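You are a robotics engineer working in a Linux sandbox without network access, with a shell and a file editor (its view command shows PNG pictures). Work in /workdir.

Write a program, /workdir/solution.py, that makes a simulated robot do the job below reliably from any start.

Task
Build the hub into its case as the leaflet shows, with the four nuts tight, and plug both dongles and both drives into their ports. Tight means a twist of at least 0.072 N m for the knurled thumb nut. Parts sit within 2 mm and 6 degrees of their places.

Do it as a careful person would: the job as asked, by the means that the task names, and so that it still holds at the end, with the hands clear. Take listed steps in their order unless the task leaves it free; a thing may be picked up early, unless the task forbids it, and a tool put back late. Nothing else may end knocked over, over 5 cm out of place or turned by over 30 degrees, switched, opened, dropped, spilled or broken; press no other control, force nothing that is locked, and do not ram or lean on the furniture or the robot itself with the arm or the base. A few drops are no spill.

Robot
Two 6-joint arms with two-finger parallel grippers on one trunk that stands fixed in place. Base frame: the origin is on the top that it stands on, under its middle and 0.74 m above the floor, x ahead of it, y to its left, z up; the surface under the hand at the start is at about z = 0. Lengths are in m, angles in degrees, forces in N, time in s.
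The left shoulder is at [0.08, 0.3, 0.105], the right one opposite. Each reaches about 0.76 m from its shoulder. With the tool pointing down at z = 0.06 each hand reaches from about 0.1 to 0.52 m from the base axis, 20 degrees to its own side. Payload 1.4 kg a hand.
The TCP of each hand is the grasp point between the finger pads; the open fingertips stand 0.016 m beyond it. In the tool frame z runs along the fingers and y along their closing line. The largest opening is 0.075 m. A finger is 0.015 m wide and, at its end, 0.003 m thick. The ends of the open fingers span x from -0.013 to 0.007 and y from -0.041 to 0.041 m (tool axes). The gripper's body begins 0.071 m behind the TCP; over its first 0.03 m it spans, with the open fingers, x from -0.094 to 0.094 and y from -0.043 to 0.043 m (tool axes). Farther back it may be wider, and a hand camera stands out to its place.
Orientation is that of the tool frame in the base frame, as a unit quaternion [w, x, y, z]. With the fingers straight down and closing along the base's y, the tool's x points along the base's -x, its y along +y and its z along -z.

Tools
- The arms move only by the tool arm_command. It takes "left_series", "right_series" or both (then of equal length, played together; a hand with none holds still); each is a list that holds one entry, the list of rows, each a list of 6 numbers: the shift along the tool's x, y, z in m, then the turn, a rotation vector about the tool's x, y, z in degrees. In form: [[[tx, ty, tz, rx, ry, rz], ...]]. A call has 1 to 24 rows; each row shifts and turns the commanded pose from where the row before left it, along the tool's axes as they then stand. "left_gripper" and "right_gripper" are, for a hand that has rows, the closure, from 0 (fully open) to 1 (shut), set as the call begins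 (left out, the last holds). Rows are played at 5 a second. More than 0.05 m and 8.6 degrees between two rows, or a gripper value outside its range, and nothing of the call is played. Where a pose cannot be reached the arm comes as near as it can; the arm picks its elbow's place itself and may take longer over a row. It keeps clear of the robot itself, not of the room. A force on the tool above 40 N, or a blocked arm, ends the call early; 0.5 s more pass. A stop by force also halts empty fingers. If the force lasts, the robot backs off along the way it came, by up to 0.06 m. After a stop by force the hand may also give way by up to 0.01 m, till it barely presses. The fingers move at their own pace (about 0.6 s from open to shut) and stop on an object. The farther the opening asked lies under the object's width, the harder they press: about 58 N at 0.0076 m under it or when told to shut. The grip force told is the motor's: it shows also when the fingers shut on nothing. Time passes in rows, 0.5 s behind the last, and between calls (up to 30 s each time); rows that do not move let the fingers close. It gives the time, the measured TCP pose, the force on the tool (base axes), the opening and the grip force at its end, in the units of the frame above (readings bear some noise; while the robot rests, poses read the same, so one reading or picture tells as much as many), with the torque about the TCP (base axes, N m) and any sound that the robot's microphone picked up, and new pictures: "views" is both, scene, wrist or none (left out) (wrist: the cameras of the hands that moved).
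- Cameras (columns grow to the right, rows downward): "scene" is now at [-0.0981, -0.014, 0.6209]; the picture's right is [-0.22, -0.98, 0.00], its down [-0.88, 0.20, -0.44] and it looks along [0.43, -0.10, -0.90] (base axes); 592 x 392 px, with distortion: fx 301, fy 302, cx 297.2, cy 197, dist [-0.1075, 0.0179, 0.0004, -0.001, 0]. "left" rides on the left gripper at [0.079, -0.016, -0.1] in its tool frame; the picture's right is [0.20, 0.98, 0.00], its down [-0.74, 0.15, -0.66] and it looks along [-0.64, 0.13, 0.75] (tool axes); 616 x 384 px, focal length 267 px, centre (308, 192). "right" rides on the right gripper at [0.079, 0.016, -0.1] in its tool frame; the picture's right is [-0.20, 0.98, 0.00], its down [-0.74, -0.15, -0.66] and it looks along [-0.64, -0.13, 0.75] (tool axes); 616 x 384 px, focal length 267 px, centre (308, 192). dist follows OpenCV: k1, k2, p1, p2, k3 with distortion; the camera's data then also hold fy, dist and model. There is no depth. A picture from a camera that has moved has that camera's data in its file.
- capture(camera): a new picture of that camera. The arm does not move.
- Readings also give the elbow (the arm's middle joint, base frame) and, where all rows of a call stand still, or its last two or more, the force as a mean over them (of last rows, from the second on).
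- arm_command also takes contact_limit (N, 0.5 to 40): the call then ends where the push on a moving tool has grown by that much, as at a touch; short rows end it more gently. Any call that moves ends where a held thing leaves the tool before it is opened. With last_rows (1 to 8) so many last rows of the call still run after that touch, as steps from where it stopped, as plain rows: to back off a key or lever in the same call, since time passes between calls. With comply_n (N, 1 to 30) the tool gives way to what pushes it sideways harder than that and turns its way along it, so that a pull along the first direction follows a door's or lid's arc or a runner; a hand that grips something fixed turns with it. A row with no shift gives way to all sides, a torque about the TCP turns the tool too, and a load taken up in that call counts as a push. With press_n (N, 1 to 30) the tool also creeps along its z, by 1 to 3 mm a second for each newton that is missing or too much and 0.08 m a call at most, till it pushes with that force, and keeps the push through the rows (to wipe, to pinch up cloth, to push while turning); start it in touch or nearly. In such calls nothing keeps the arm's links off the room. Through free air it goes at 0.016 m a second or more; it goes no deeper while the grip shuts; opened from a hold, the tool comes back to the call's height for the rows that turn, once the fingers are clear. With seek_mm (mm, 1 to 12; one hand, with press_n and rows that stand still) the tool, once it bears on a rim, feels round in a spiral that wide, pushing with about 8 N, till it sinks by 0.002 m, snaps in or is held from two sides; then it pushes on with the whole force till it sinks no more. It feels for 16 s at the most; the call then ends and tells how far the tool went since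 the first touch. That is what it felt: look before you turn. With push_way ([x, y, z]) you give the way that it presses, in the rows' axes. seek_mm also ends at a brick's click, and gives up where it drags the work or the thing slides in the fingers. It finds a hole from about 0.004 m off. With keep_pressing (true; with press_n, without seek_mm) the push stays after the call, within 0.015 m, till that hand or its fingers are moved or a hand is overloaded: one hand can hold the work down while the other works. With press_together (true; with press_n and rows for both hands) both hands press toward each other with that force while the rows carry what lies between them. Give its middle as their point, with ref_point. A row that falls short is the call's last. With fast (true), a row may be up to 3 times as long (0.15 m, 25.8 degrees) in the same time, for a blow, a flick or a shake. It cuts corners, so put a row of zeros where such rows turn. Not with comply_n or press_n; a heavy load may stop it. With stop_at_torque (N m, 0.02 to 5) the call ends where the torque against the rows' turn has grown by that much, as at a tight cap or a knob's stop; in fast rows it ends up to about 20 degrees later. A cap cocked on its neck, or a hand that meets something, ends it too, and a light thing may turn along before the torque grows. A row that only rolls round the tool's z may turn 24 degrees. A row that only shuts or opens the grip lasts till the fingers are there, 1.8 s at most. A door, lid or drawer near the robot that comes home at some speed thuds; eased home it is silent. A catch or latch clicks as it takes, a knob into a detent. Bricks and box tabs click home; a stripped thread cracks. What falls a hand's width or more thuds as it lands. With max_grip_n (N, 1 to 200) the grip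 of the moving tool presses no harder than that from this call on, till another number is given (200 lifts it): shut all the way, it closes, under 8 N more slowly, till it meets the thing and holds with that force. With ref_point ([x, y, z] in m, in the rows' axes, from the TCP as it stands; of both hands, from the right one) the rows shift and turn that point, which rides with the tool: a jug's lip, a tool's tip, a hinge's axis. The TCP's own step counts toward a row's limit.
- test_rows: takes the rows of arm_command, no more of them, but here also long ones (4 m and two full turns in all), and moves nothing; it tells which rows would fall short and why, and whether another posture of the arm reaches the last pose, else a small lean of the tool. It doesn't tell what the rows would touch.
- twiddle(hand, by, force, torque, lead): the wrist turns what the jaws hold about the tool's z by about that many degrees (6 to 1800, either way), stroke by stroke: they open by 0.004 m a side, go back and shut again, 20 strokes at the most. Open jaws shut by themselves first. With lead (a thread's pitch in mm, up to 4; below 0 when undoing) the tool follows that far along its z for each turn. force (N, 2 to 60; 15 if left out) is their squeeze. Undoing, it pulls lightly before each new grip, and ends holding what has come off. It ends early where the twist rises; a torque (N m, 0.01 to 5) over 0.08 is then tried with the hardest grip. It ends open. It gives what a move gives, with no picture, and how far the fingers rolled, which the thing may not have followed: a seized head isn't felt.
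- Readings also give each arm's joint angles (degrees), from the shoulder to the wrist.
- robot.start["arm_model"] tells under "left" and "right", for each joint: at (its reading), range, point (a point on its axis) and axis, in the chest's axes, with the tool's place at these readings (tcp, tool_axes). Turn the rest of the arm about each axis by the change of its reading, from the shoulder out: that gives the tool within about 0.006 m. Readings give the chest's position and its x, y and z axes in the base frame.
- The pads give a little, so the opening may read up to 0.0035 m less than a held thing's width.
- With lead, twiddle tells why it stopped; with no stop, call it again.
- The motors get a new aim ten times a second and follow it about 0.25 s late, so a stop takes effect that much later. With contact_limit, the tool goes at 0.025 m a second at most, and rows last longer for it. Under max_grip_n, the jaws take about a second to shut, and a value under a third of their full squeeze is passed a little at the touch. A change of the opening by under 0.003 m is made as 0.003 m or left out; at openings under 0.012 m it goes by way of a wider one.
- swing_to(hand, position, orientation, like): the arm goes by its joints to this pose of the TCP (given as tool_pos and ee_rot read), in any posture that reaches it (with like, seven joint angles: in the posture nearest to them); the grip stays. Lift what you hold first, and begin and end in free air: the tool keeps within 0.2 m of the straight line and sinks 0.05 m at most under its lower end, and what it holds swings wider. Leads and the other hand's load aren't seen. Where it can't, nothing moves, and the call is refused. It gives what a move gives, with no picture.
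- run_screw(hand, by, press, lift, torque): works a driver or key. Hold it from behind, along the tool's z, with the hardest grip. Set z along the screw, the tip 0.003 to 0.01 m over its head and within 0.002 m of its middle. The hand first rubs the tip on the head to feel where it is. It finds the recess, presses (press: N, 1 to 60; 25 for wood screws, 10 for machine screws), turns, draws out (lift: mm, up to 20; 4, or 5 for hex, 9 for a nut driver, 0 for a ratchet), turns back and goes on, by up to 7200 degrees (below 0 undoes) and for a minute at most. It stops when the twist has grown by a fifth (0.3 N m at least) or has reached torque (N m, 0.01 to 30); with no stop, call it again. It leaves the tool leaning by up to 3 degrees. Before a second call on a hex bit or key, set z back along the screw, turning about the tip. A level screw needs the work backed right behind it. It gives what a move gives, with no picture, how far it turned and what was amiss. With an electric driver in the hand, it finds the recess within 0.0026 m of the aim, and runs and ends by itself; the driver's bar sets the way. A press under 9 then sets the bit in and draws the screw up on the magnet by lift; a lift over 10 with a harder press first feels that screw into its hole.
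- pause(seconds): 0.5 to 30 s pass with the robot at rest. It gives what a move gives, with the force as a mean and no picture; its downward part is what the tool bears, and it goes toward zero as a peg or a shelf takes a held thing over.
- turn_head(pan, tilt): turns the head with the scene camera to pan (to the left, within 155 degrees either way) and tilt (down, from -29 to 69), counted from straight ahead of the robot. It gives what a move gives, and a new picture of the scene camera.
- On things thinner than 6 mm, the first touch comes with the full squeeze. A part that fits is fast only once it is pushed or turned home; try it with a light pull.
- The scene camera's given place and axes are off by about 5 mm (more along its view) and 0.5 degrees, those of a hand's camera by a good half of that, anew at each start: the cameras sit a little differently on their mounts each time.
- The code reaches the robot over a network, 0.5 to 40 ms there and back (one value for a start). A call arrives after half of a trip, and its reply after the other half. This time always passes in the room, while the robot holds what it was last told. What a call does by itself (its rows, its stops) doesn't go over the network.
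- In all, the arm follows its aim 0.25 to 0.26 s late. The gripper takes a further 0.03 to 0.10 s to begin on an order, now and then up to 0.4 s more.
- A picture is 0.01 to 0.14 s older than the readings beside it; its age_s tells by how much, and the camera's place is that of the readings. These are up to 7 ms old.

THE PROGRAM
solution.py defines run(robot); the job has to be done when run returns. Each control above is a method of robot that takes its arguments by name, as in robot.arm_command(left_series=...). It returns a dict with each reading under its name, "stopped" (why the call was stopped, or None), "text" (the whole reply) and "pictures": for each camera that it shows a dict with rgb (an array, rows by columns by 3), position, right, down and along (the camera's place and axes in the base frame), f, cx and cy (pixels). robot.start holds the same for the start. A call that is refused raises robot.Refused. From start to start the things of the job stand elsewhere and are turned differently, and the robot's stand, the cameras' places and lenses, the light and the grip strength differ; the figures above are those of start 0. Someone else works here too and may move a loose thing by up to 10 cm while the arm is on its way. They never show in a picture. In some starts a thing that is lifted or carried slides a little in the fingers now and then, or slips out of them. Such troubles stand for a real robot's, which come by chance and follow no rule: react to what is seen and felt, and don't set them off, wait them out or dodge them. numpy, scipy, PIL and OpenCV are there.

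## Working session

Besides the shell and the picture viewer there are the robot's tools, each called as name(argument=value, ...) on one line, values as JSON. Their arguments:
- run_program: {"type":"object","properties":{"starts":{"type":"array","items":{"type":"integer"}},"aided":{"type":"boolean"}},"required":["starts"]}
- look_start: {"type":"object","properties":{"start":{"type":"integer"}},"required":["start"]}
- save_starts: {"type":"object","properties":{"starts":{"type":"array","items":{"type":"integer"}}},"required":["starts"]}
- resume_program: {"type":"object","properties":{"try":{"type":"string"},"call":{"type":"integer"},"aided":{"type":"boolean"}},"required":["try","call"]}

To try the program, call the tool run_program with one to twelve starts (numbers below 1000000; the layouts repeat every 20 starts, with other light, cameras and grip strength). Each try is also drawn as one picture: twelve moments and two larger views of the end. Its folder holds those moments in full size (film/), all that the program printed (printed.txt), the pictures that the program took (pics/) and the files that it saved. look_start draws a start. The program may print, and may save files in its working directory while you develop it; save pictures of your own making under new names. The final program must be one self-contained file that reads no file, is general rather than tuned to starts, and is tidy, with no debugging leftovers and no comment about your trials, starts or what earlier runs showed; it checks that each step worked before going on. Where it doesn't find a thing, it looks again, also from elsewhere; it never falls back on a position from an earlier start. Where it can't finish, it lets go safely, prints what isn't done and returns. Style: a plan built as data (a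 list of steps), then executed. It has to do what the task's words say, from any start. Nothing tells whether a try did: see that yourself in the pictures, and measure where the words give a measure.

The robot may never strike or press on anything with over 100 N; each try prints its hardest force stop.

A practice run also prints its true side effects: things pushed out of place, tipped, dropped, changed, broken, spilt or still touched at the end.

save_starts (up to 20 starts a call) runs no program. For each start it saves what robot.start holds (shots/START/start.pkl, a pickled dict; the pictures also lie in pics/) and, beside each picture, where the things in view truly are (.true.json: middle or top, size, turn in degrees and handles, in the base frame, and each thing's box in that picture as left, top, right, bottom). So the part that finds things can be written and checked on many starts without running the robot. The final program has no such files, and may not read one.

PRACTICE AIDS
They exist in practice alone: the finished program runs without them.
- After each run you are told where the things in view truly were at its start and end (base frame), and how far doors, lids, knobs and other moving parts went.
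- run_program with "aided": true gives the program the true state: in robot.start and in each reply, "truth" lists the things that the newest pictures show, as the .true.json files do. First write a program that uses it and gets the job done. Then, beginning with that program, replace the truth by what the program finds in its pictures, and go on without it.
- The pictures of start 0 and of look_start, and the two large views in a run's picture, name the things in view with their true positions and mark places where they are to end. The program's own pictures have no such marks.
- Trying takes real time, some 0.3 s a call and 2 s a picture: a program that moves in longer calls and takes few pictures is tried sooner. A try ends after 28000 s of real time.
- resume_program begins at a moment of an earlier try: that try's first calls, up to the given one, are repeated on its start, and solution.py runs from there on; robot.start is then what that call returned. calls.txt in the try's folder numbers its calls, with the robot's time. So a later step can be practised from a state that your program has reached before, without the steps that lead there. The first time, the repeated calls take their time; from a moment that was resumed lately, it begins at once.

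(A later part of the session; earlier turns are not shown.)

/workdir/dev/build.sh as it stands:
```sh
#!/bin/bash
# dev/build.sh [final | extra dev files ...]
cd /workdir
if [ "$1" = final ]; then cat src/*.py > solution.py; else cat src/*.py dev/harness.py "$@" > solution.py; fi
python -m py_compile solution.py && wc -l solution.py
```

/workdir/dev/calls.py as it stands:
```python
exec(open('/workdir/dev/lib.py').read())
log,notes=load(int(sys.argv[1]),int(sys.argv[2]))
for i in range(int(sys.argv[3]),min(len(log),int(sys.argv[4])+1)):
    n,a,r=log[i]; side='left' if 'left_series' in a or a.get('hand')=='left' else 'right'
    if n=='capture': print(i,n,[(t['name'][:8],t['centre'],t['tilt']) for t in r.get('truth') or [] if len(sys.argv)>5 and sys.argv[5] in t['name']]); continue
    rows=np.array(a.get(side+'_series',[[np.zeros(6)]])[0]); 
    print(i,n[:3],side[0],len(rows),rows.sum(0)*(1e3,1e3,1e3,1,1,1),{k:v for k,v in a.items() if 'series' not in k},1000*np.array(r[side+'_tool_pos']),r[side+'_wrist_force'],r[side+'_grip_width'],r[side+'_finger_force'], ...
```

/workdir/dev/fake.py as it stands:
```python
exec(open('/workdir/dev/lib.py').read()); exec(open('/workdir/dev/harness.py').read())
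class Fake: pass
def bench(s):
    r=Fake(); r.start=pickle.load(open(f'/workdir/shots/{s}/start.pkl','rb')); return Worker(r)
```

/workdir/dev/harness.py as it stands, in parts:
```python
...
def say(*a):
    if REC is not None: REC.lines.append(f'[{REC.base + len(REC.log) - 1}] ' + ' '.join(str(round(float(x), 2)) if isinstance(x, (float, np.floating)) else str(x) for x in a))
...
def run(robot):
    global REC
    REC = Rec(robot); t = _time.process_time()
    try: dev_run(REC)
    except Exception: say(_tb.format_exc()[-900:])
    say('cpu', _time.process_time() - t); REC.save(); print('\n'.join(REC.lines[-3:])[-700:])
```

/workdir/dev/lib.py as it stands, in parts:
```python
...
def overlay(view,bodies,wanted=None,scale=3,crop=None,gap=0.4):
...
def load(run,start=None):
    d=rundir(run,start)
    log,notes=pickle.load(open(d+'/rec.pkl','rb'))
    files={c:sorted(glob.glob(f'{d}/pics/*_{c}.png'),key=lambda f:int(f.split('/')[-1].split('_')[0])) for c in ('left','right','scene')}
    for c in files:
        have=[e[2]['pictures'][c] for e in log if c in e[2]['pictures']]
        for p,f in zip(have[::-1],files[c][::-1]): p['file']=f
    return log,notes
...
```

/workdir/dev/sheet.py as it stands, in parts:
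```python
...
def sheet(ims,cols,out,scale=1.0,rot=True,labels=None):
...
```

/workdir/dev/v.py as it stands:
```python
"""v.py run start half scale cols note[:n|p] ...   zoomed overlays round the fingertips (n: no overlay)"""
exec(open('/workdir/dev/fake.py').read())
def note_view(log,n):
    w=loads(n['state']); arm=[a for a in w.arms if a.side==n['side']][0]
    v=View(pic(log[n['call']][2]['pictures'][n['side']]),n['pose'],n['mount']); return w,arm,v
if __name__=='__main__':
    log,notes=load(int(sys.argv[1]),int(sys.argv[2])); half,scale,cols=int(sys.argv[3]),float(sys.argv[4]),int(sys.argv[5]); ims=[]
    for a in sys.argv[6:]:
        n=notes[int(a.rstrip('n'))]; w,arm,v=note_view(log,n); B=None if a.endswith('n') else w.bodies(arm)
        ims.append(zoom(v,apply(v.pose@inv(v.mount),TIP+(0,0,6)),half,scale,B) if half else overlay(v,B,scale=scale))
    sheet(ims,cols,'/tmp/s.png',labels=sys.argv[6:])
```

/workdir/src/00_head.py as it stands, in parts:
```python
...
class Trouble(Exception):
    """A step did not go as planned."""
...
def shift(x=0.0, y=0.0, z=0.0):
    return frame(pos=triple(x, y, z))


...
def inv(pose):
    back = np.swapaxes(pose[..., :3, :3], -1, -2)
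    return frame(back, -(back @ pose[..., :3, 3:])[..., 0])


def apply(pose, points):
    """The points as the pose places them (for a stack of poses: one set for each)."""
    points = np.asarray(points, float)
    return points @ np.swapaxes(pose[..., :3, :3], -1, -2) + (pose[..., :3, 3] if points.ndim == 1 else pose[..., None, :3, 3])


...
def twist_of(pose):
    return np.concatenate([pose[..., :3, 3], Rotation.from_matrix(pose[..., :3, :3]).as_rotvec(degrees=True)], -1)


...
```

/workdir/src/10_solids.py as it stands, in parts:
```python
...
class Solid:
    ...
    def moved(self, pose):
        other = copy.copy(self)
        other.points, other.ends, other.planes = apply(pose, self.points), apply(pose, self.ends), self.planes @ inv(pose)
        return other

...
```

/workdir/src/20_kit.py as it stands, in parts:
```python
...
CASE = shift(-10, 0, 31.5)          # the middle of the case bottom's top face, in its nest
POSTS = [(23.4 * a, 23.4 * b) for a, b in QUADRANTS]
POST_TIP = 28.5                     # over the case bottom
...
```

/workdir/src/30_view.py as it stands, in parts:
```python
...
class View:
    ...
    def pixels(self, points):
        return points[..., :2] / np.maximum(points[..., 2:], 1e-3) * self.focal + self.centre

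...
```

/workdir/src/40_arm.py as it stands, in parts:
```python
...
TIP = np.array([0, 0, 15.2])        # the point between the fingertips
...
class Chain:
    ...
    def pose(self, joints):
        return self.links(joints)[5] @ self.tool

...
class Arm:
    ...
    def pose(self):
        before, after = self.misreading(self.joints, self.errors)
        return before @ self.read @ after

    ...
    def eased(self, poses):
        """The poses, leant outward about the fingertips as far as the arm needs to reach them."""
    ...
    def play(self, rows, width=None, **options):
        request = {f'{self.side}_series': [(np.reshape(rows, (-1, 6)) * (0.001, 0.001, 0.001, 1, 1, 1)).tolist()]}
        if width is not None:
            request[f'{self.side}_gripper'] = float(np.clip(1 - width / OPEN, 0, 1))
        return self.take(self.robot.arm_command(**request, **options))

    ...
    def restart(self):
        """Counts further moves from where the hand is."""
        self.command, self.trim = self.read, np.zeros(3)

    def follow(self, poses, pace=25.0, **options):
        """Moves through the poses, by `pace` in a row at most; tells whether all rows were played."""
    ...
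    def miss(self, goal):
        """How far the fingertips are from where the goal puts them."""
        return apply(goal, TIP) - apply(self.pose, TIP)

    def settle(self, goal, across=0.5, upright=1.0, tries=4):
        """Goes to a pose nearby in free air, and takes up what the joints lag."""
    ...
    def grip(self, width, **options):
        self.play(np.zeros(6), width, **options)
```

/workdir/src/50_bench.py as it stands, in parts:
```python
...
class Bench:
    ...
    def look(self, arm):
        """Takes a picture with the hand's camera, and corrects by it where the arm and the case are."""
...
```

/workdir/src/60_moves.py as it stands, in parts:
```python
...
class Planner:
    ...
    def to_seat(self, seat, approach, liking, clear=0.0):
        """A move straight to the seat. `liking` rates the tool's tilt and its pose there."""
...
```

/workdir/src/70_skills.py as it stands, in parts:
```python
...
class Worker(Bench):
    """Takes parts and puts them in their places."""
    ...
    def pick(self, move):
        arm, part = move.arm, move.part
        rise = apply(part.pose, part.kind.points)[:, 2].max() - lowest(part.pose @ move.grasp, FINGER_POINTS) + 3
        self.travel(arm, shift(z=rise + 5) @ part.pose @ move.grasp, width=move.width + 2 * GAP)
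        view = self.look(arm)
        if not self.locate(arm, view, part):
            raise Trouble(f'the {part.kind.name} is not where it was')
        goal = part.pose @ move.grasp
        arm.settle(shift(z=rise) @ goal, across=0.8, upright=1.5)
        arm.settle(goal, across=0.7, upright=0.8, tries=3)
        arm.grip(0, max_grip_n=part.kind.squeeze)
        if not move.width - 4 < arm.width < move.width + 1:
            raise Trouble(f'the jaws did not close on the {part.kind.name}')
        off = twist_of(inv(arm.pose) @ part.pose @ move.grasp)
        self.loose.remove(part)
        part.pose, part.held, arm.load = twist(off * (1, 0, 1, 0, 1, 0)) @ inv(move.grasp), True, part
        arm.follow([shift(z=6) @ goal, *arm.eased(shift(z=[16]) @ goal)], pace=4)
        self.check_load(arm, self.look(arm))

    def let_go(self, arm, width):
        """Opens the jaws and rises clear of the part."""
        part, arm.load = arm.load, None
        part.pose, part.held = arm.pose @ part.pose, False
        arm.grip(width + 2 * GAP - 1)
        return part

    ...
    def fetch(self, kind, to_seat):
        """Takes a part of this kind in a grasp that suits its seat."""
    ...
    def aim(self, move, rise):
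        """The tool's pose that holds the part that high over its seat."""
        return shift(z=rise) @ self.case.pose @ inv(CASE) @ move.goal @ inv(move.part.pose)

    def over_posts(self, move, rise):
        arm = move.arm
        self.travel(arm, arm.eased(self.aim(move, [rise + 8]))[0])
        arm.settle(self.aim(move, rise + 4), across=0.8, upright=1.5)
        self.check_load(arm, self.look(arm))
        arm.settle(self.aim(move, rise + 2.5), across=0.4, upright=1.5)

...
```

```bash
cd /workdir && export OMP_NUM_THREADS=1 && python dev/v.py 11 0 36 6 3 29 31 32 29n 31n 32n && python dev/calls.py 11 0 92 108 short | cut -c1-330
```

```text
92 capture [('short sp', [0.206, 0.15, 0.019], 0), ('short sp', [0.206, 0.186, 0.019], 0), ('short sp', [0.287, 0.069, 0.036], 0), ('short sp', [0.287, 0.022, 0.036], 0), ('short do', [0.399, 0.155, 0.023], 90), ('short do', [0.399, -0.065, 0.023], 90)]
93 arm l 2 [0.8 0.  5.2 0.  0.  0. ] {} [202.6 140.4  47.5] [0.2, 0.0, 1.4] 0.014 0.1 141.4 
94 arm l 1 [0.7 0.6 1.4 0.  0.  0.1] {} [201.9 141.8  45.5] [-0.7, -0.9, 1.2] 0.014 0.1 142.1 
95 arm l 3 [ 2.1  0.4 10.   0.   0.  -0.1] {} [202.4 141.7  35. ] [-0.7, -0.7, 0.8] 0.014 0.1 143.2 
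96 arm l 1 [0. 0. 0. 0. 0. 0.] {'left_gripper': 1.0, 'max_grip_n': 20} [201.9 141.3  34.6] [0.9, -0.1, 0.5] 0.0062 30.1 144.4 
97 arm l 5 [ -3.2  -0.8 -15.7   0.    0.    0. ] {} [201.4 141.7  47.8] [0.9, 0.0, -1.4] 0.0062 30.2 145.9 
98 capture [('short sp', [0.205, 0.151, 0.032], 0), ('short sp', [0.206, 0.186, 0.019], 0), ('short sp', [0.287, 0.069, 0.036], 0), ('short sp', [0.287, 0.022, 0.036], 0), ('short do', [0.399, 0.155, 0.023], 90), ('short do', [0.399, -0.065, 0.023], 90)]
99 arm l 15 [-139.5 -122.7   -5.8    0.2   -0.3   -0.1] {} [330.2  13.7  87.4] [-2.0, 1.4, -0.9] 0.0062 30.6 149.6 
100 arm l 1 [ 0.4  0.7  4.1  0.   0.  -0.1] {} [331.6  13.3  85.2] [1.6, -0.7, 2.2] 0.0062 29.9 150.3 
101 capture [('short sp', [0.336, 0.023, 0.069], 1), ('short sp', [0.287, 0.069, 0.036], 0), ('short sp', [0.287, 0.022, 0.036], 0), ('short do', [0.399, 0.155, 0.023], 90), ('short do', [0.399, -0.065, 0.023], 90)]
102 arm l 1 [ 1.6 -0.3  1.4  0.   0.   0.2] {} [330.2  13.1  82.6] [3.4, -4.0, 2.5] 0.0062 30.6 151.1 
103 arm l 1 [ 0.9 -1.7 -0.1  0.   0.   0.2] {} [330.1  12.5  82.1] [1.3, 0.1, 0.1] 0.0062 30.1 151.8 
104 arm l 1 [ 0.6 -0.9 -0.1  0.1  0.   0. ] {} [329.   11.3  81.9] [0.1, 0.8, -0.3] 0.0062 30.2 152.6 
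105 arm l 1 [-0.4  0.2  0.   0.   0.   0. ] {} [330.2  12.9  82.1] [3.6, -4.1, 2.1] 0.0062 30.4 153.3 
106 arm l 1 [-1.4  1.1  0.2 -0.1  0.  -0.2] {} [330.1  12.7  81.8] [-1.3, 0.9, -0.4] 0.0062 29.9 154.0 
107 arm l 8 [ 2.4  0.1 10.2  0.   0.   0. ] {} [330.6  11.5  79.5] [2.2, -3.2, 5.6] 0.0062 30.6 156.2 
108 capture [('short sp', [0.335, 0.021, 0.064], 1), ('short sp', [0.288, 0.069, 0.036], 0), ('short sp', [0.287, 0.022, 0.036], 0), ('short do', [0.399, 0.155, 0.023], 90), ('short do', [0.399, -0.065, 0.023], 90)]
```

View /tmp/s.png

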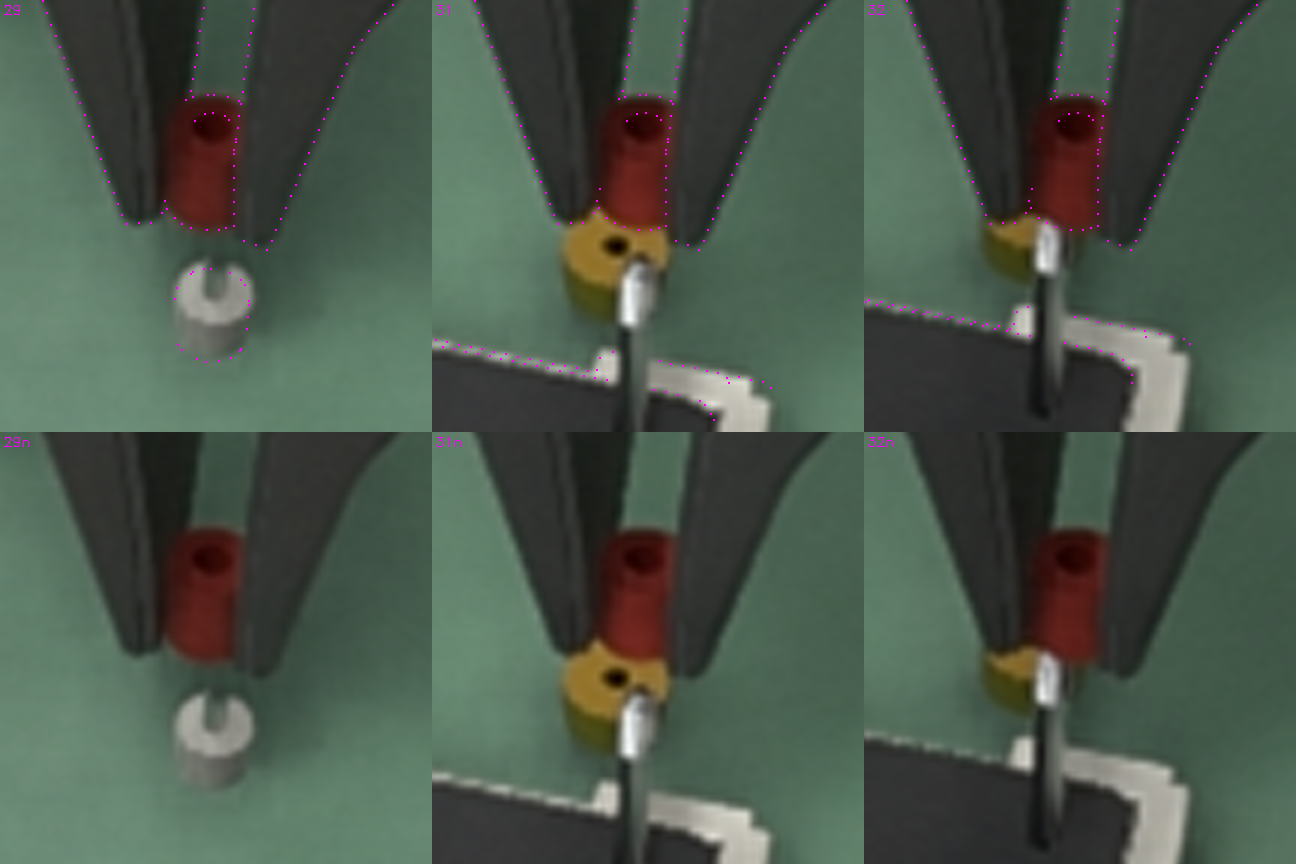

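```bash
cd /workdir && cat > /tmp/p.py <<'E'
exec(open('/workdir/dev/v.py').read().split("if __name__")[0])
ims=[]
for st,ns in ((0,(13,22,31)),(7,(13,22,23))):
    log,notes=load(11,st)
    for k in ns:
        w,arm,v=note_view(log,notes[k]); sc=5
        im=overlay(v,None,scale=sc)
        P=[apply(w.case.pose,(x,y,z)) for x,y in POSTS for z in (0,7,14,21,26.5,28.5)]
        if arm.load: P+=[apply(v.pose@inv(v.mount)@arm.load.pose,(0,0,z)) for z in (-4,4)]
        for p in P:
            x,y=np.round((v.pixels(apply(inv(v.pose),p))+0.5)*sc-0.5).astype(int); cv2.circle(im,(x,y),2,(255,0,255),-1)
        c=np.round(v.pixels(apply(inv(v.mount),TIP+(0,0,6)))).astype(int)
        ims.append(im[(c[1]-45)*sc:(c[1]+30)*sc,(c[0]-40)*sc:(c[0]+40)*sc])
sheet(ims,3,'/tmp/s.png')
E
OMP_NUM_THREADS=1 python /tmp/p.py; cat runs/011_start7/log.txt | cut -c1-200 | grep -A22 "STEP 1"
```

```text
[66] STEP 1 stack short spacer [-23.4  23.4   4. ]
[66]   pick short spacer left [-115. -105.   19.] lean 0.0 yaw,tilt [-0. 10.] -> [-33.4  23.4  35.5] [-0. 10.] merit 0.74
[68]     look left note 17 placed share 0.62 n 639 [-0.31  0.41  0.68  0.01  0.11  0.05] [0.66 0.08 0.   0.   0.   0.01]
[68]     locate short spacer note 18 True share 0.81 n 44 [-114.45 -104.93   19.  ] [0.55 0.07 0.   0.   0.   0.  ]
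[71]     settled [-0.32  0.41 -0.39]
[75]     settled [ 0.17 -0.68  1.29]
[76]     grip 0 6.2 48.1
[78]     look left note 19 placed share 0.63 n 638 [-0.1   0.28  0.57  0.   -0.02  0.01] [0.66 0.11 0.   0.   0.   0.32]
[78]     load note 20 share 0.33 n 18 [-1.07  0.01 13.64] [ 1.51  0.01  0.45  0.   -0.02  0.  ]
[81]     settled [0.2  0.62 0.31]
[82]     look left note 21 placed share 0.89 n 736 [-0.09 -0.34 -0.5   0.01 -0.06  0.05] [ 0.18 -0.06  0.    0.    0.   -0.03]
[82]     load note 22 share 0.5 n 19 [-1.33  0.04 13.59] [0.25 0.03 0.09 0.   0.01 0.  ]
[84]     settled [-0.08  0.15  0.38]
[85] in [ 0.08 -0.14  2.48] [ 2.81 -1.88  3.8 ]
[86]     look left note 23 placed share 0.89 n 726 [-0.05 -0.03  0.01 -0.03 -0.02  0.03] [ 0.18 -0.04  0.    0.    0.    0.09]
[86]   TROUBLE in stack : the short spacer did not go onto the posts
[86] Traceback (most recent call last):
  File "solution.py", line 1269, in run
    try: dev_run(REC)
         ~~~~~~~^^^^^
  File "solution.py", line 1263, in dev_run
    getattr(worker, skill)(kind, seat)
    ~~~~~~~~~~~~~~~~~~~~~~^^^^^^^^^^^^
```

View /tmp/s.png

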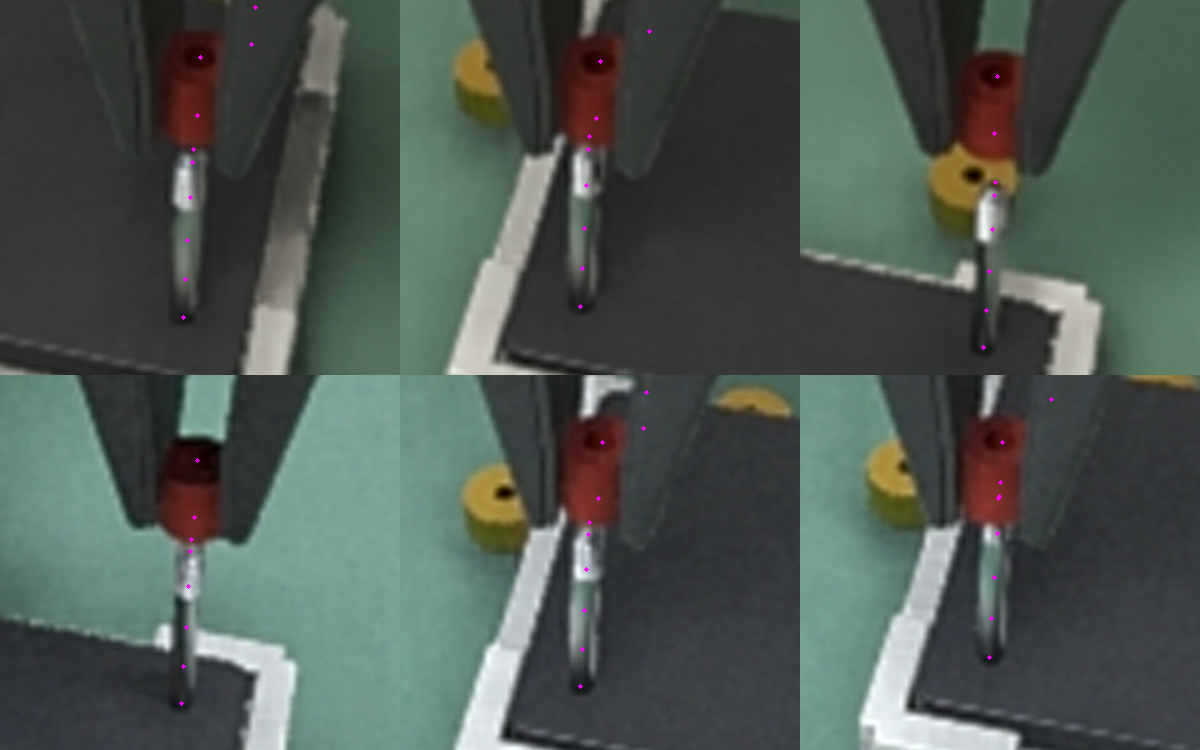

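```bash
cd /workdir && export OMP_NUM_THREADS=1 && python dev/calls.py 11 7 67 86 "short sp" | cut -c1-200; python dev/v.py 11 7 30 7 3 18 20 22 18n 20n 22n
```

```text
67 arm l 21 [   0.8 -106.7   39.1  -12.2    0.2  -89. ] {'left_gripper': 0.7933333333333333} [ 255.1 -116.3   52.9] [1.7, -2.9, 1.7] 0.0142 0.1 109.7 
68 capture [('short sp', [0.256, -0.11, 0.019], 0), ('short sp', [0.338, -0.028, 0.036], 0)]
69 arm l 2 [ 2.1 -0.6  4.6  0.1 -0.1  0.1] {} [ 253.3 -116.1   47.2] [0.8, -1.3, 0.6] 0.0142 0.1 110.8 
70 arm l 1 [0.5 0.  0.  0.  0.1 0. ] {} [ 253.3 -116.1   47.3] [0.4, -1.3, 0.6] 0.0142 0.1 111.6 
71 arm l 1 [ 0.5 -0.2 -0.1  0.   0.   0. ] {} [ 252.7 -116.7   47.5] [1.6, -1.6, 0.5] 0.0142 0.1 112.3 
72 arm l 3 [ 2.2  0.1 10.   0.   0.   0. ] {} [ 253.8 -116.9   37.9] [5.3, -11.3, 1.4] 0.0142 0.0 113.5 
73 arm l 1 [-0.3  1.1  0.7  0.   0.  -0.1] {} [ 252.4 -115.4   34.5] [1.3, -2.4, 1.0] 0.0142 0.1 114.2 
74 arm l 1 [ 0.1 -0.8 -1.7  0.   0.   0.2] {} [ 252.3 -115.5   35.5] [-2.5, 5.5, -2.8] 0.0142 0.1 115.0 
75 arm l 1 [-0.3 -0.6 -0.9  0.1  0.  -0.1] {} [ 252.3 -115.6   35.6] [-0.6, 2.3, -0.9] 0.0142 0.1 115.7 
76 arm l 1 [0. 0. 0. 0. 0. 0.] {'left_gripper': 1.0, 'max_grip_n': 20} [ 252.2 -116.3   37.6] [-0.7, 2.2, 0.1] 0.0062 48.1 116.9 
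77 arm l 5 [ -3.1  -0.2 -15.7  -0.1   0.    0.1] {} [ 252.3 -116.3   52.8] [-0.7, 3.9, -2.2] 0.0062 48.5 118.4 
78 capture [('short sp', [0.256, -0.11, 0.037], 0), ('short sp', [0.338, -0.028, 0.036], 0)]
79 arm l 12 [-82.5 132.5 -21.   -0.7   0.1  -0.3] {} [334.3  13.5  88.6] [-2.0, 1.1, -1.8] 0.0062 48.0 121.5 
80 arm l 1 [-0.5  1.3  4.2  0.   0.1 -0.2] {} [335.3  13.   86.3] [2.2, -2.9, 0.9] 0.0062 49.1 122.3 
81 arm l 1 [0.  1.4 1.9 0.  0.  0. ] {} [335.7  14.3  83.4] [-4.8, 2.6, -1.2] 0.0062 48.2 123.0 
82 capture [('short sp', [0.256, 0.1, 0.019], 0), ('short sp', [0.256, 0.136, 0.019], 0), ('short sp', [0.336, 0.017, 0.07], 0), ('short sp', [0.338, -0.028, 0.036], 0)]
83 arm l 1 [ 0.4  0.3  1.6  0.  -0.1  0.3] {} [336.   14.8  81.7] [-3.6, 2.7, -0.7] 0.0062 48.5 123.9 
84 arm l 1 [ 0.2  0.2 -0.2  0.   0.   0. ] {} [335.6  14.8  81.7] [0.7, -2.3, -0.1] 0.0062 48.4 124.6 
85 arm l 8 [ 2.3 -0.3 10.3  0.   0.   0. ] {} [335.   14.8  77.1] [2.8, -1.9, 3.8] 0.0062 48.8 126.8 
86 capture [('short sp', [0.256, 0.1, 0.019], 0), ('short sp', [0.256, 0.136, 0.019], 0), ('short sp', [0.336, 0.018, 0.064], 0), ('short sp', [0.338, -0.028, 0.036], 0)]
```

View /tmp/s.png

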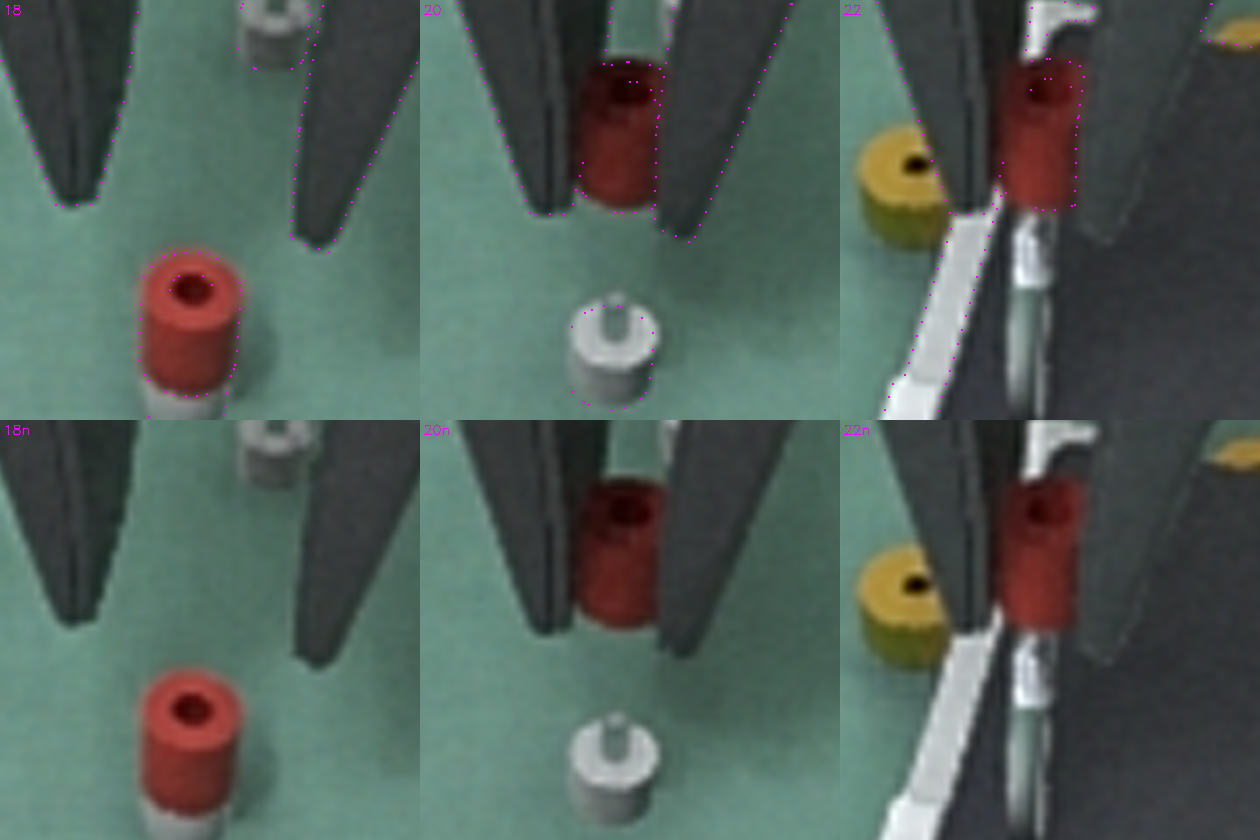

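```bash
cd /workdir && python - <<'E'
import re
p='src/70_skills.py'; s=open(p).read()
s=s.replace("""        arm.grip(0, max_grip_n=part.kind.squeeze)
        if not move.width - 4 < arm.width < move.width + 1:
            raise Trouble(f'the jaws did not close on the {part.kind.name}')
        off = twist_of(inv(arm.pose) @ part.pose @ move.grasp)
""","""        off = twist_of(inv(arm.pose) @ goal)
        arm.grip(0, max_grip_n=part.kind.squeeze)
        if not move.width - 4 < arm.width < move.width + 1:
            raise Trouble(f'the jaws did not close on the {part.kind.name}')
""")
open(p,'w').write(s)
p='dev/harness.py'; s=open(p).read()
s=s.replace("except Exception: say(_tb.format_exc()[-900:])","except Trouble as e: say('ENDED', e)\n    except Exception: say(_tb.format_exc()[-900:])")
open(p,'w').write(s)
E
cat > /tmp/x.py <<'E'
STOP = 5
OFFS = [(2,0),(0,-2),(-1.5,1.5),(-2,0),(1.5,1.0)]
def _stack(self, kind, seat):
    rise = POST_TIP - seat[2, 3] + kind.bottom
    move = self.fetch(kind, lambda planner: planner.to_seat(CASE @ seat, rise + 4, lambda tilts, tools: -0.08 * np.abs(tilts - 12), clear=1.2))
    arm = move.arm
    off = shift(*OFFS.pop(0))
    self.over_posts(move, rise)
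    arm.settle(off @ self.aim(move, rise + 2.5), across=0.4, upright=1.5)
    arm.follow([off @ self.aim(move, rise - 6)], pace=1.5)
    say('in', arm.miss(self.aim(move, rise)), arm.force); self.look(arm)
    if arm.miss(self.aim(move, rise))[2] < 3:
        r = arm.play(np.zeros((3, 6)), press_n=4, seek_mm=3, push_way=(-arm.pose[2, :3]).tolist())
        say('SEEK', r['text'][:300].replace('\n', ' | '))
        say('after seek', arm.miss(self.aim(move, rise)), arm.miss(self.aim(move, 0)), arm.force, arm.read[:3, 3], arm.command[:3, 3])
        arm.play(np.zeros((3, 6))); say('rest', arm.force, arm.read[:3, 3]); self.look(arm)
        arm.restart()
    if arm.miss(self.aim(move, rise))[2] < 3:
        raise Trouble(f'the {kind.name} did not go onto the posts')
    arm.follow([self.aim(move, 1.0)], pace=3)
    say('down', arm.miss(self.aim(move, 0)), arm.force); self.look(arm)
    part = self.let_go(arm, move.width)
    arm.follow([*arm.eased(shift(z=[rise, rise + 8]) @ arm.pose)], pace=6)
    say('up', arm.read[:3, 3] - arm.command[:3, 3])
    part.pose = self.case.pose @ seat
    self.case.solids = self.case.solids + [solid.moved(seat) for solid in kind.solids]
    self.look(arm)
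Worker.stack = _stack
E
dev/build.sh dev/x_truthfind.py /tmp/x.py
```

```text
1322 solution.py
```

run_program(starts=[0,7], aided=true)

```text
start 0: the program ran to its end; ended at 129 s after 70 calls; force stops 0; side effects: hc low3 is still touched; picture: runs/012_start0/film.png
truly, at the start (base frame, m): soldered hub middle [0.321, 0.18, 0.028], turned -90.0 degrees; case cover middle [0.321, -0.09, 0.026], turned -90.0 degrees; knurled thumb nut middle [0.428, 0.233, 0.015], turned 5.0 degrees; knurled thumb nut middle [0.441, 0.162, 0.015], turned -59.0 degrees; short dongle middle [0.399, 0.155, 0.023], turned -90.0 degrees; long drive middle [0.387, -0.11, 0.023], turned -90.0 degrees; short dongle middle [0.399, -0.065, 0.023], turned -90.0 degrees; long drive middle [0.387, 0.2, 0.023], turned -90.0 degrees; yellow towel middle [0.311, 0.431, 0.022], its own corners [[0.363, 0.542, 0.007], [0.267, 0.53, 0.001], [0.25, 0.473, 0.009], [0.389, 0.339, 0.001]], 20% lying open; teal t-shirt middle [0.268, -0.529, 0.046], its own corners (two of the hem, then the upper outer ends) [[0.169, -0.486, 0.002], [0.201, -0.505, 0.001], [0.171, -0.569, 0.03], [0.171, -0.554, 0.004]], the middle of its top edge [0.326, -0.55, 0.078], 12% lying open; case bottom middle [0.311, 0.045, 0.043], turned -90.0 degrees; case kit board middle [0.321, 0.045, 0.015], turned -90.0 degrees; hub case leaflet middle [0.593, 0.047, 0.133], turned -91.0 degrees
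truly, at the end (base frame, m): soldered hub middle [0.321, 0.18, 0.027], turned -90.0 degrees; case cover middle [0.321, -0.09, 0.025], turned -90.0 degrees; long spacer middle [0.26, -0.014, 0.016], turned -179.0 degrees; short spacer middle [0.289, 0.02, 0.063], turned -90.0 degrees; knurled thumb nut middle [0.37, 0.03, 0.014], turned 173.0 degrees; knurled thumb nut middle [0.428, 0.233, 0.014], turned 5.0 degrees; knurled thumb nut middle [0.335, 0.091, 0.014], turned 38.0 degrees; knurled thumb nut middle [0.441, 0.162, 0.014], turned -59.0 degrees; short dongle middle [0.399, 0.155, 0.022], turned -90.0 degrees; long drive middle [0.387, -0.11, 0.022], turned -90.0 degrees; short dongle middle [0.399, -0.065, 0.022], turned -90.0 degrees; long drive middle [0.387, 0.2, 0.022], turned -90.0 degrees; case bottom middle [0.311, 0.045, 0.042], turned -90.0 degrees; case kit board middle [0.321, 0.045, 0.015], turned -90.0 degrees; teal t-shirt middle [0.268, -0.529, 0.046], its own corners (two of the hem, then the upper outer ends) [[0.169, -0.486, 0.002], [0.201, -0.505, 0.001], [0.171, -0.569, 0.03], [0.171, -0.554, 0.004]], the middle of its top edge [0.326, -0.55, 0.078], 12% lying open; hub case leaflet middle [0.593, 0.047, 0.133], turned -91.0 degrees
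[70]     look left note 15 placed share 0.9 n 706 [ 0.25  1.22 -0.27 -0.07 -0.12 -0.24] [ 0.12 -0.23  0.    0.    0.    0.18]
[70] ENDED the short spacer did not go onto the posts
[70] cpu 4.98

start 7: the program ran to its end; ended at 113 s after 60 calls; force stops 0; side effects: hc low3 is still touched; picture: runs/012_start7/film.png
truly, at the start (base frame, m): soldered hub middle [0.371, 0.13, 0.028], turned -90.0 degrees; case cover middle [0.371, -0.14, 0.026], turned -90.0 degrees; knurled thumb nut middle [0.451, 0.207, 0.015], turned -100.0 degrees; short dongle middle [0.449, 0.105, 0.023], turned -90.0 degrees; long drive middle [0.437, -0.16, 0.023], turned -90.0 degrees; short dongle middle [0.449, -0.115, 0.023], turned -90.0 degrees; long drive middle [0.437, 0.15, 0.023], turned -90.0 degrees; yellow towel middle [0.361, 0.381, 0.022], its own corners [[0.413, 0.492, 0.007], [0.317, 0.48, 0.001], [0.3, 0.423, 0.009], [0.439, 0.289, 0.001]], 20% lying open; teal t-shirt middle [0.318, -0.579, 0.046], its own corners (two of the hem, then the upper outer ends) [[0.219, -0.536, 0.002], [0.251, -0.555, 0.001], [0.221, -0.619, 0.03], [0.221, -0.604, 0.004]], the middle of its top edge [0.376, -0.6, 0.078], 12% lying open; case bottom middle [0.361, -0.005, 0.043], turned -90.0 degrees; case kit board middle [0.371, -0.005, 0.015], turned -90.0 degrees; hub case leaflet middle [0.643, -0.021, 0.133], turned -89.0 degrees
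truly, at the end (base frame, m): soldered hub middle [0.371, 0.13, 0.027], turned -90.0 degrees; case cover middle [0.371, -0.14, 0.025], turned -90.0 degrees; long spacer middle [0.272, -0.073, 0.016], turned 53.0 degrees; long spacer middle [0.289, -0.029, 0.016], turned -64.0 degrees; short spacer middle [0.256, -0.11, 0.019], turned -90.0 degrees; short spacer middle [0.34, -0.03, 0.063], turned -71.0 degrees; long spacer middle [0.233, -0.133, 0.016], turned 27.0 degrees; knurled thumb nut middle [0.379, 0.038, 0.014], turned 65.0 degrees; knurled thumb nut middle [0.436, 0.042, 0.014], turned -130.0 degrees; knurled thumb nut middle [0.406, 0.003, 0.014], turned -61.0 degrees; long drive middle [0.437, -0.16, 0.022], turned -90.0 degrees; short dongle middle [0.449, -0.115, 0.022], turned -90.0 degrees; long drive middle [0.437, 0.15, 0.022], turned -90.0 degrees; case bottom middle [0.361, -0.005, 0.042], turned -90.0 degrees; case kit board middle [0.371, -0.005, 0.015], turned -90.0 degrees; teal t-shirt middle [0.318, -0.579, 0.046], its own corners (two of the hem, then the upper outer ends) [[0.219, -0.536, 0.002], [0.251, -0.555, 0.001], [0.221, -0.619, 0.03], [0.221, -0.604, 0.004]], the middle of its top edge [0.376, -0.6, 0.078], 12% lying open
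[60]     look left note 15 placed share 0.86 n 505 [-0.05  1.14 -0.52 -0.12  0.05  0.3 ] [ 0.28 -0.07  0.    0.    0.    0.24]
[60] ENDED the short spacer did not go onto the posts
[60] cpu 4.79
```

```bash
cd /workdir && for s in 0 7; do grep -A30 "STEP 0" runs/012_start$s/log.txt | cut -c1-420 | tail -17; done;  OMP_NUM_THREADS=1 python dev/v.py 12 0 30 6 3 13 14 15
```

```text
[46]     grip 0 6.6 16.3
[48]     look left note 10 placed share 0.6 n 478 [-0.3   0.29  0.8   0.07  0.04 -0.  ] [ 0.46 -0.05  0.    0.    0.    0.03]
[48]     load note 11 share 0.0 n 20 [ 0.12  0.   12.93] [0. 0. 0. 0. 0. 0.]
[54]     settled [-0.57  0.71 -1.42]
[55]     look left note 12 placed share 0.88 n 672 [-0.   -0.4  -0.27 -0.05 -0.   -0.01] [ 0.16 -0.05  0.    0.    0.    0.05]
[55]     load note 13 share 0.48 n 20 [-1.62  0.   12.73] [ 1.68  0.    0.5   0.   -0.05  0.  ]
[60]     settled [ 0.29 -0.2  -0.1 ]
[65]     settled [ 0.4   0.3  -0.89]
[66] in [-3.17  0.73  2.56] [-0.4 -0.6  1.4]
[67]     look left note 14 placed share 0.89 n 652 [ 0.2  -0.17 -0.42 -0.02 -0.06 -0.01] [ 0.17 -0.1   0.    0.    0.    0.05]
[68]    ! arm_command None ['the left tool went since the first touch: [0.0, -0.0002, -0.0005]']
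[68] SEEK clock: 127.5 | left_tool_pos: [0.2839, 0.0104, 0.0761] | left_ee_rot: [0.117, 0.026, 0.992, -0.043] | left_wrist_force: [-1.0, 1.2, 8.0] | left_mean force: [-0.01, -0.36, 7.46] | left_wrist_torque: [0.03, -0.02, 0.01] | left_grip_width: 0.0062 | left_finger_force: 51.8 | left_joint angles: [50.4, 16.0, 0.0, 96.7, 5
[68] after seek [-2.5   1.91  3.89] [ -2.5    1.91 -24.66] [-1.   1.2  8. ] [283.9  10.4  76.1] [284.67  10.75  74.23]
[69] rest [-1.7  1.1  7.1] [284.   10.5  76.2]
[70]     look left note 15 placed share 0.9 n 706 [ 0.25  1.22 -0.27 -0.07 -0.12 -0.24] [ 0.12 -0.23  0.    0.    0.    0.18]
[70] ENDED the short spacer did not go onto the posts
[70] cpu 4.98
[43]     grip 0 6.2 24.2
[45]     look left note 10 placed share 0.91 n 285 [-0.17  0.34 -0.29  0.07 -0.03  0.1 ] [0. 0. 0. 0. 0. 0.]
[45]     load note 11 share 0.48 n 22 [ 0.99 -0.   13.26] [ 0.25  0.43 -0.14  0.03 -0.02  0.  ]
[49]     settled [ 0.43 -0.19  0.15]
[50]     look left note 12 placed share 0.88 n 447 [-0.04 -0.29 -0.01  0.03  0.03  0.01] [0.04 0.02 0.   0.   0.   0.04]
[50]     load note 13 share 0.38 n 21 [ 1.05 -0.01 13.27] [ 0.02  0.06 -0.02 -0.    0.    0.  ]
[51]     settled [ 0.24 -0.1  -0.94]
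[55]     settled [-0.2   0.3  -0.09]
[56] in [-2.09  0.08  0.4 ] [ 2.53 -3.98  4.  ]
[57]     look left note 14 placed share 0.88 n 517 [ 0.02  0.2  -0.15 -0.06 -0.02  0.06] [0.14 0.03 0.   0.   0.   0.  ]
[58]    ! arm_command None ['the left tool went since the first touch: [0.0001, -0.0003, -0.0005]']
[58] SEEK clock: 111.8 | left_tool_pos: [0.3411, -0.034, 0.0792] | left_ee_rot: [0.109, 0.717, 0.686, -0.061] | left_wrist_force: [-1.7, 2.3, 8.7] | left_mean force: [-0.06, -0.37, 7.74] | left_wrist_torque: [0.05, 0.06, -0.04] | left_grip_width: 0.0062 | left_finger_force: 24.4 | left_joint angles: [51.5, 32.4, 0.0, 72.5, 6
[58] after seek [-2.74  0.92  1.67] [ -2.74   0.92 -26.88] [-1.72  2.29  8.7 ] [341.1 -34.   79.2] [342.52 -33.07  73.36]
[59] rest [-2.02  2.29  7.3 ] [341.1 -34.   79.2]
[60]     look left note 15 placed share 0.86 n 505 [-0.05  1.14 -0.52 -0.12  0.05  0.3 ] [ 0.28 -0.07  0.    0.    0.    0.24]
[60] ENDED the short spacer did not go onto the posts
[60] cpu 4.79
```

View /tmp/s.png

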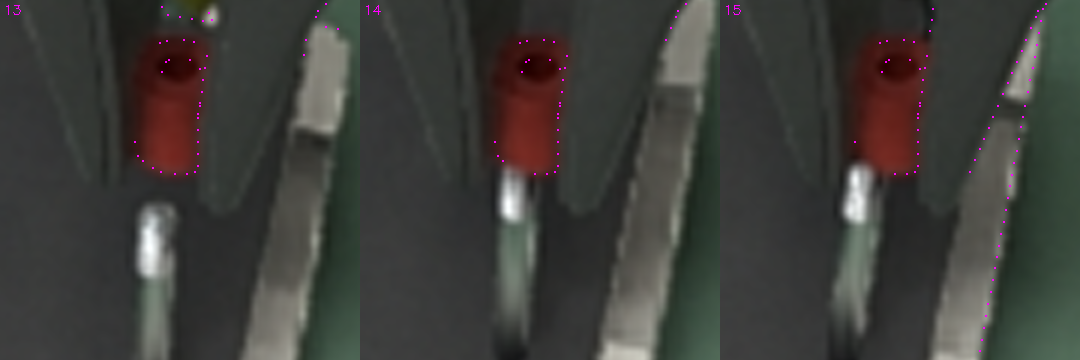

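```bash
cd /workdir && export OMP_NUM_THREADS=1 && grep -A8 "STEP 0" runs/012_start0/log.txt | cut -c1-200; python dev/calls.py 12 0 38 48 "short sp" | cut -c1-200; python dev/calls.py 12 0 55 70 "short sp" | cut -c1-200; python dev/v.py 12 0 30 6 3 9 11 11n
```

```text
[36] STEP 0 stack short spacer [-23.4 -23.4   4. ]
[36]   pick short spacer left [-115. -141.   19.] lean 0.0 yaw,tilt [-0. 10.] -> [-33.4 -23.4  35.5] [-0. 10.] merit 0.74
[41]     look left note 8 placed share 0.48 n 544 [-0.31 -0.24 -0.04 -0.12 -0.09 -0.03] [0.19 0.14 0.   0.   0.   0.04]
[41]     locate short spacer note 9 True share 0.79 n 44 [-115.1  -141.07   19.  ] [-0.1  -0.07  0.    0.    0.    0.  ]
[44]     settled [0.32 0.19 0.51]
[45]     settled [0.36 0.18 0.24]
[46]     grip 0 6.6 16.3
[48]     look left note 10 placed share 0.6 n 478 [-0.3   0.29  0.8   0.07  0.04 -0.  ] [ 0.46 -0.05  0.    0.    0.    0.03]
[48]     load note 11 share 0.0 n 20 [ 0.12  0.   12.93] [0. 0. 0. 0. 0. 0.]
38 arm r 4 [ -7.  -36.8   4.7   1.3  -0.3  15.7] {} [ 300.9 -383.3  186.5] [-1.7, 2.2, -3.0] 0.0 42.7 80.4 
39 arm l 24 [ 179.6 -395.3   78.3   11.1   16.8   13.5] {'left_gripper': 0.7933333333333333} [213.6 -32.   85.2] [-1.8, 8.2, -3.5] 0.016 0.0 85.8 
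40 arm l 6 [ 21.1 -73.5  33.5  -1.1   1.1   3.3] {'left_gripper': 0.7933333333333333} [ 198.5 -108.5   55.7] [1.1, -0.2, 1.0] 0.016 0.0 87.5 
41 capture [('short sp', [0.206, -0.06, 0.019], 0), ('short sp', [0.206, -0.096, 0.019], 0)]
42 arm l 2 [2.6 0.  4.7 0.  0.  0.2] {} [ 197.8 -108.4   50.6] [1.0, -0.8, 1.2] 0.016 0.1 88.5 
43 arm l 1 [ 1.1 -0.6  1.9  0.   0.   0. ] {} [ 196.1 -108.9   49.1] [1.3, 0.2, 1.2] 0.016 0.0 89.3 
44 arm l 1 [ 0.1 -0.1  1.1  0.   0.   0. ] {} [ 196.4 -109.3   47.1] [0.5, -0.5, 1.3] 0.016 0.2 90.0 
45 arm l 3 [ 1.9  0.4  9.9  0.1  0.1 -0.1] {} [ 195.8 -109.5   37.2] [0.0, -1.7, 0.2] 0.016 0.1 91.1 
46 arm l 1 [0. 0. 0. 0. 0. 0.] {'left_gripper': 1.0, 'max_grip_n': 20} [ 196.2 -109.2   35.4] [0.0, -1.1, 1.6] 0.0066 16.3 92.5 
47 arm l 5 [ -3.2  -0.5 -15.6  -0.1  -0.1   0. ] {} [ 196.3 -108.4   46.7] [1.0, -2.7, 1.7] 0.0062 51.1 94.5 
48 capture [('short sp', [0.206, -0.06, 0.019], 0), ('short sp', [0.206, -0.095, 0.031], 0)]
55 capture [('short sp', [0.206, -0.06, 0.019], 0), ('short sp', [0.288, 0.021, 0.072], 0)]
56 arm l 1 [ 2.1  0.   1.6  0.   0.1 -0.1] {} [282.8  11.9  83.7] [0.5, -1.4, 1.8] 0.0062 51.3 102.0 
57 arm l 1 [ 1.6 -0.6  0.9  0.   0.   0.1] {} [281.6  11.7  82.3] [0.3, 0.7, -0.7] 0.0062 51.0 102.7 
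58 arm l 1 [ 1.5 -1.4 -0.2  0.   0.   0.1] {} [281.1  11.4  82.2] [1.9, -2.4, 0.8] 0.0062 51.3 103.5 
59 arm l 1 [ 0.4 -0.5  0.   0.   0.   0.1] {} [281.   11.2  82.3] [0.7, -0.7, 0.1] 0.0062 51.2 104.2 
60 arm l 1 [ 0.3 -0.3  0.1  0.   0.  -0.1] {} [280.1  10.8  82.1] [-1.8, 3.4, -2.3] 0.0062 51.8 104.9 
61 arm l 1 [-1.8  0.   0.3  0.1  0.1  0. ] {} [281.1  10.5  82.7] [-1.6, 2.2, -1.3] 0.0062 51.1 105.6 
62 arm l 1 [-1.6  0.8  0.5  0.  -0.1  0. ] {} [282.4  11.4  82.8] [-0.5, -0.9, 2.3] 0.0062 50.6 106.4 
63 arm l 1 [-1.4  0.8  0.5 -0.1  0.1 -0.1] {} [282.7  11.4  82.8] [-4.6, 5.5, -2.6] 0.0062 51.2 107.1 
64 arm l 1 [-0.4  0.1  0.4  0.   0.   0. ] {} [283.2  11.2  82.8] [-3.9, 3.8, -1.4] 0.0062 51.4 107.8 
65 arm l 1 [-0.5  0.5  0.3  0.  -0.1 -0.1] {} [283.3  11.4  82.9] [-1.4, 1.3, -0.2] 0.0062 52.1 108.6 
66 arm l 6 [1.8 0.2 8.3 0.  0.  0. ] {} [284.6  10.9  77. ] [-0.4, -0.6, 1.4] 0.0062 51.5 110.3 
67 capture [('short sp', [0.206, -0.06, 0.019], 0), ('short sp', [0.289, 0.021, 0.064], 0)]
68 arm l 3 [0. 0. 0. 0. 0. 0.] {'press_n': 4, 'seek_mm': 3, 'push_way': [0.17751774518803115, -0.0022657205766036985, 0.984114991580552]} [283.9  10.4  76.1] [-1.0, 1.2, 8.0] 0.0062 51.8 127.5 
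69 arm l 3 [0. 0. 0. 0. 0. 0.] {} [284.   10.5  76.2] [-1.7, 1.1, 7.1] 0.0062 51.5 128.6 
70 capture [('short sp', [0.206, -0.06, 0.019], 0), ('short sp', [0.289, 0.02, 0.063], 4)]
```

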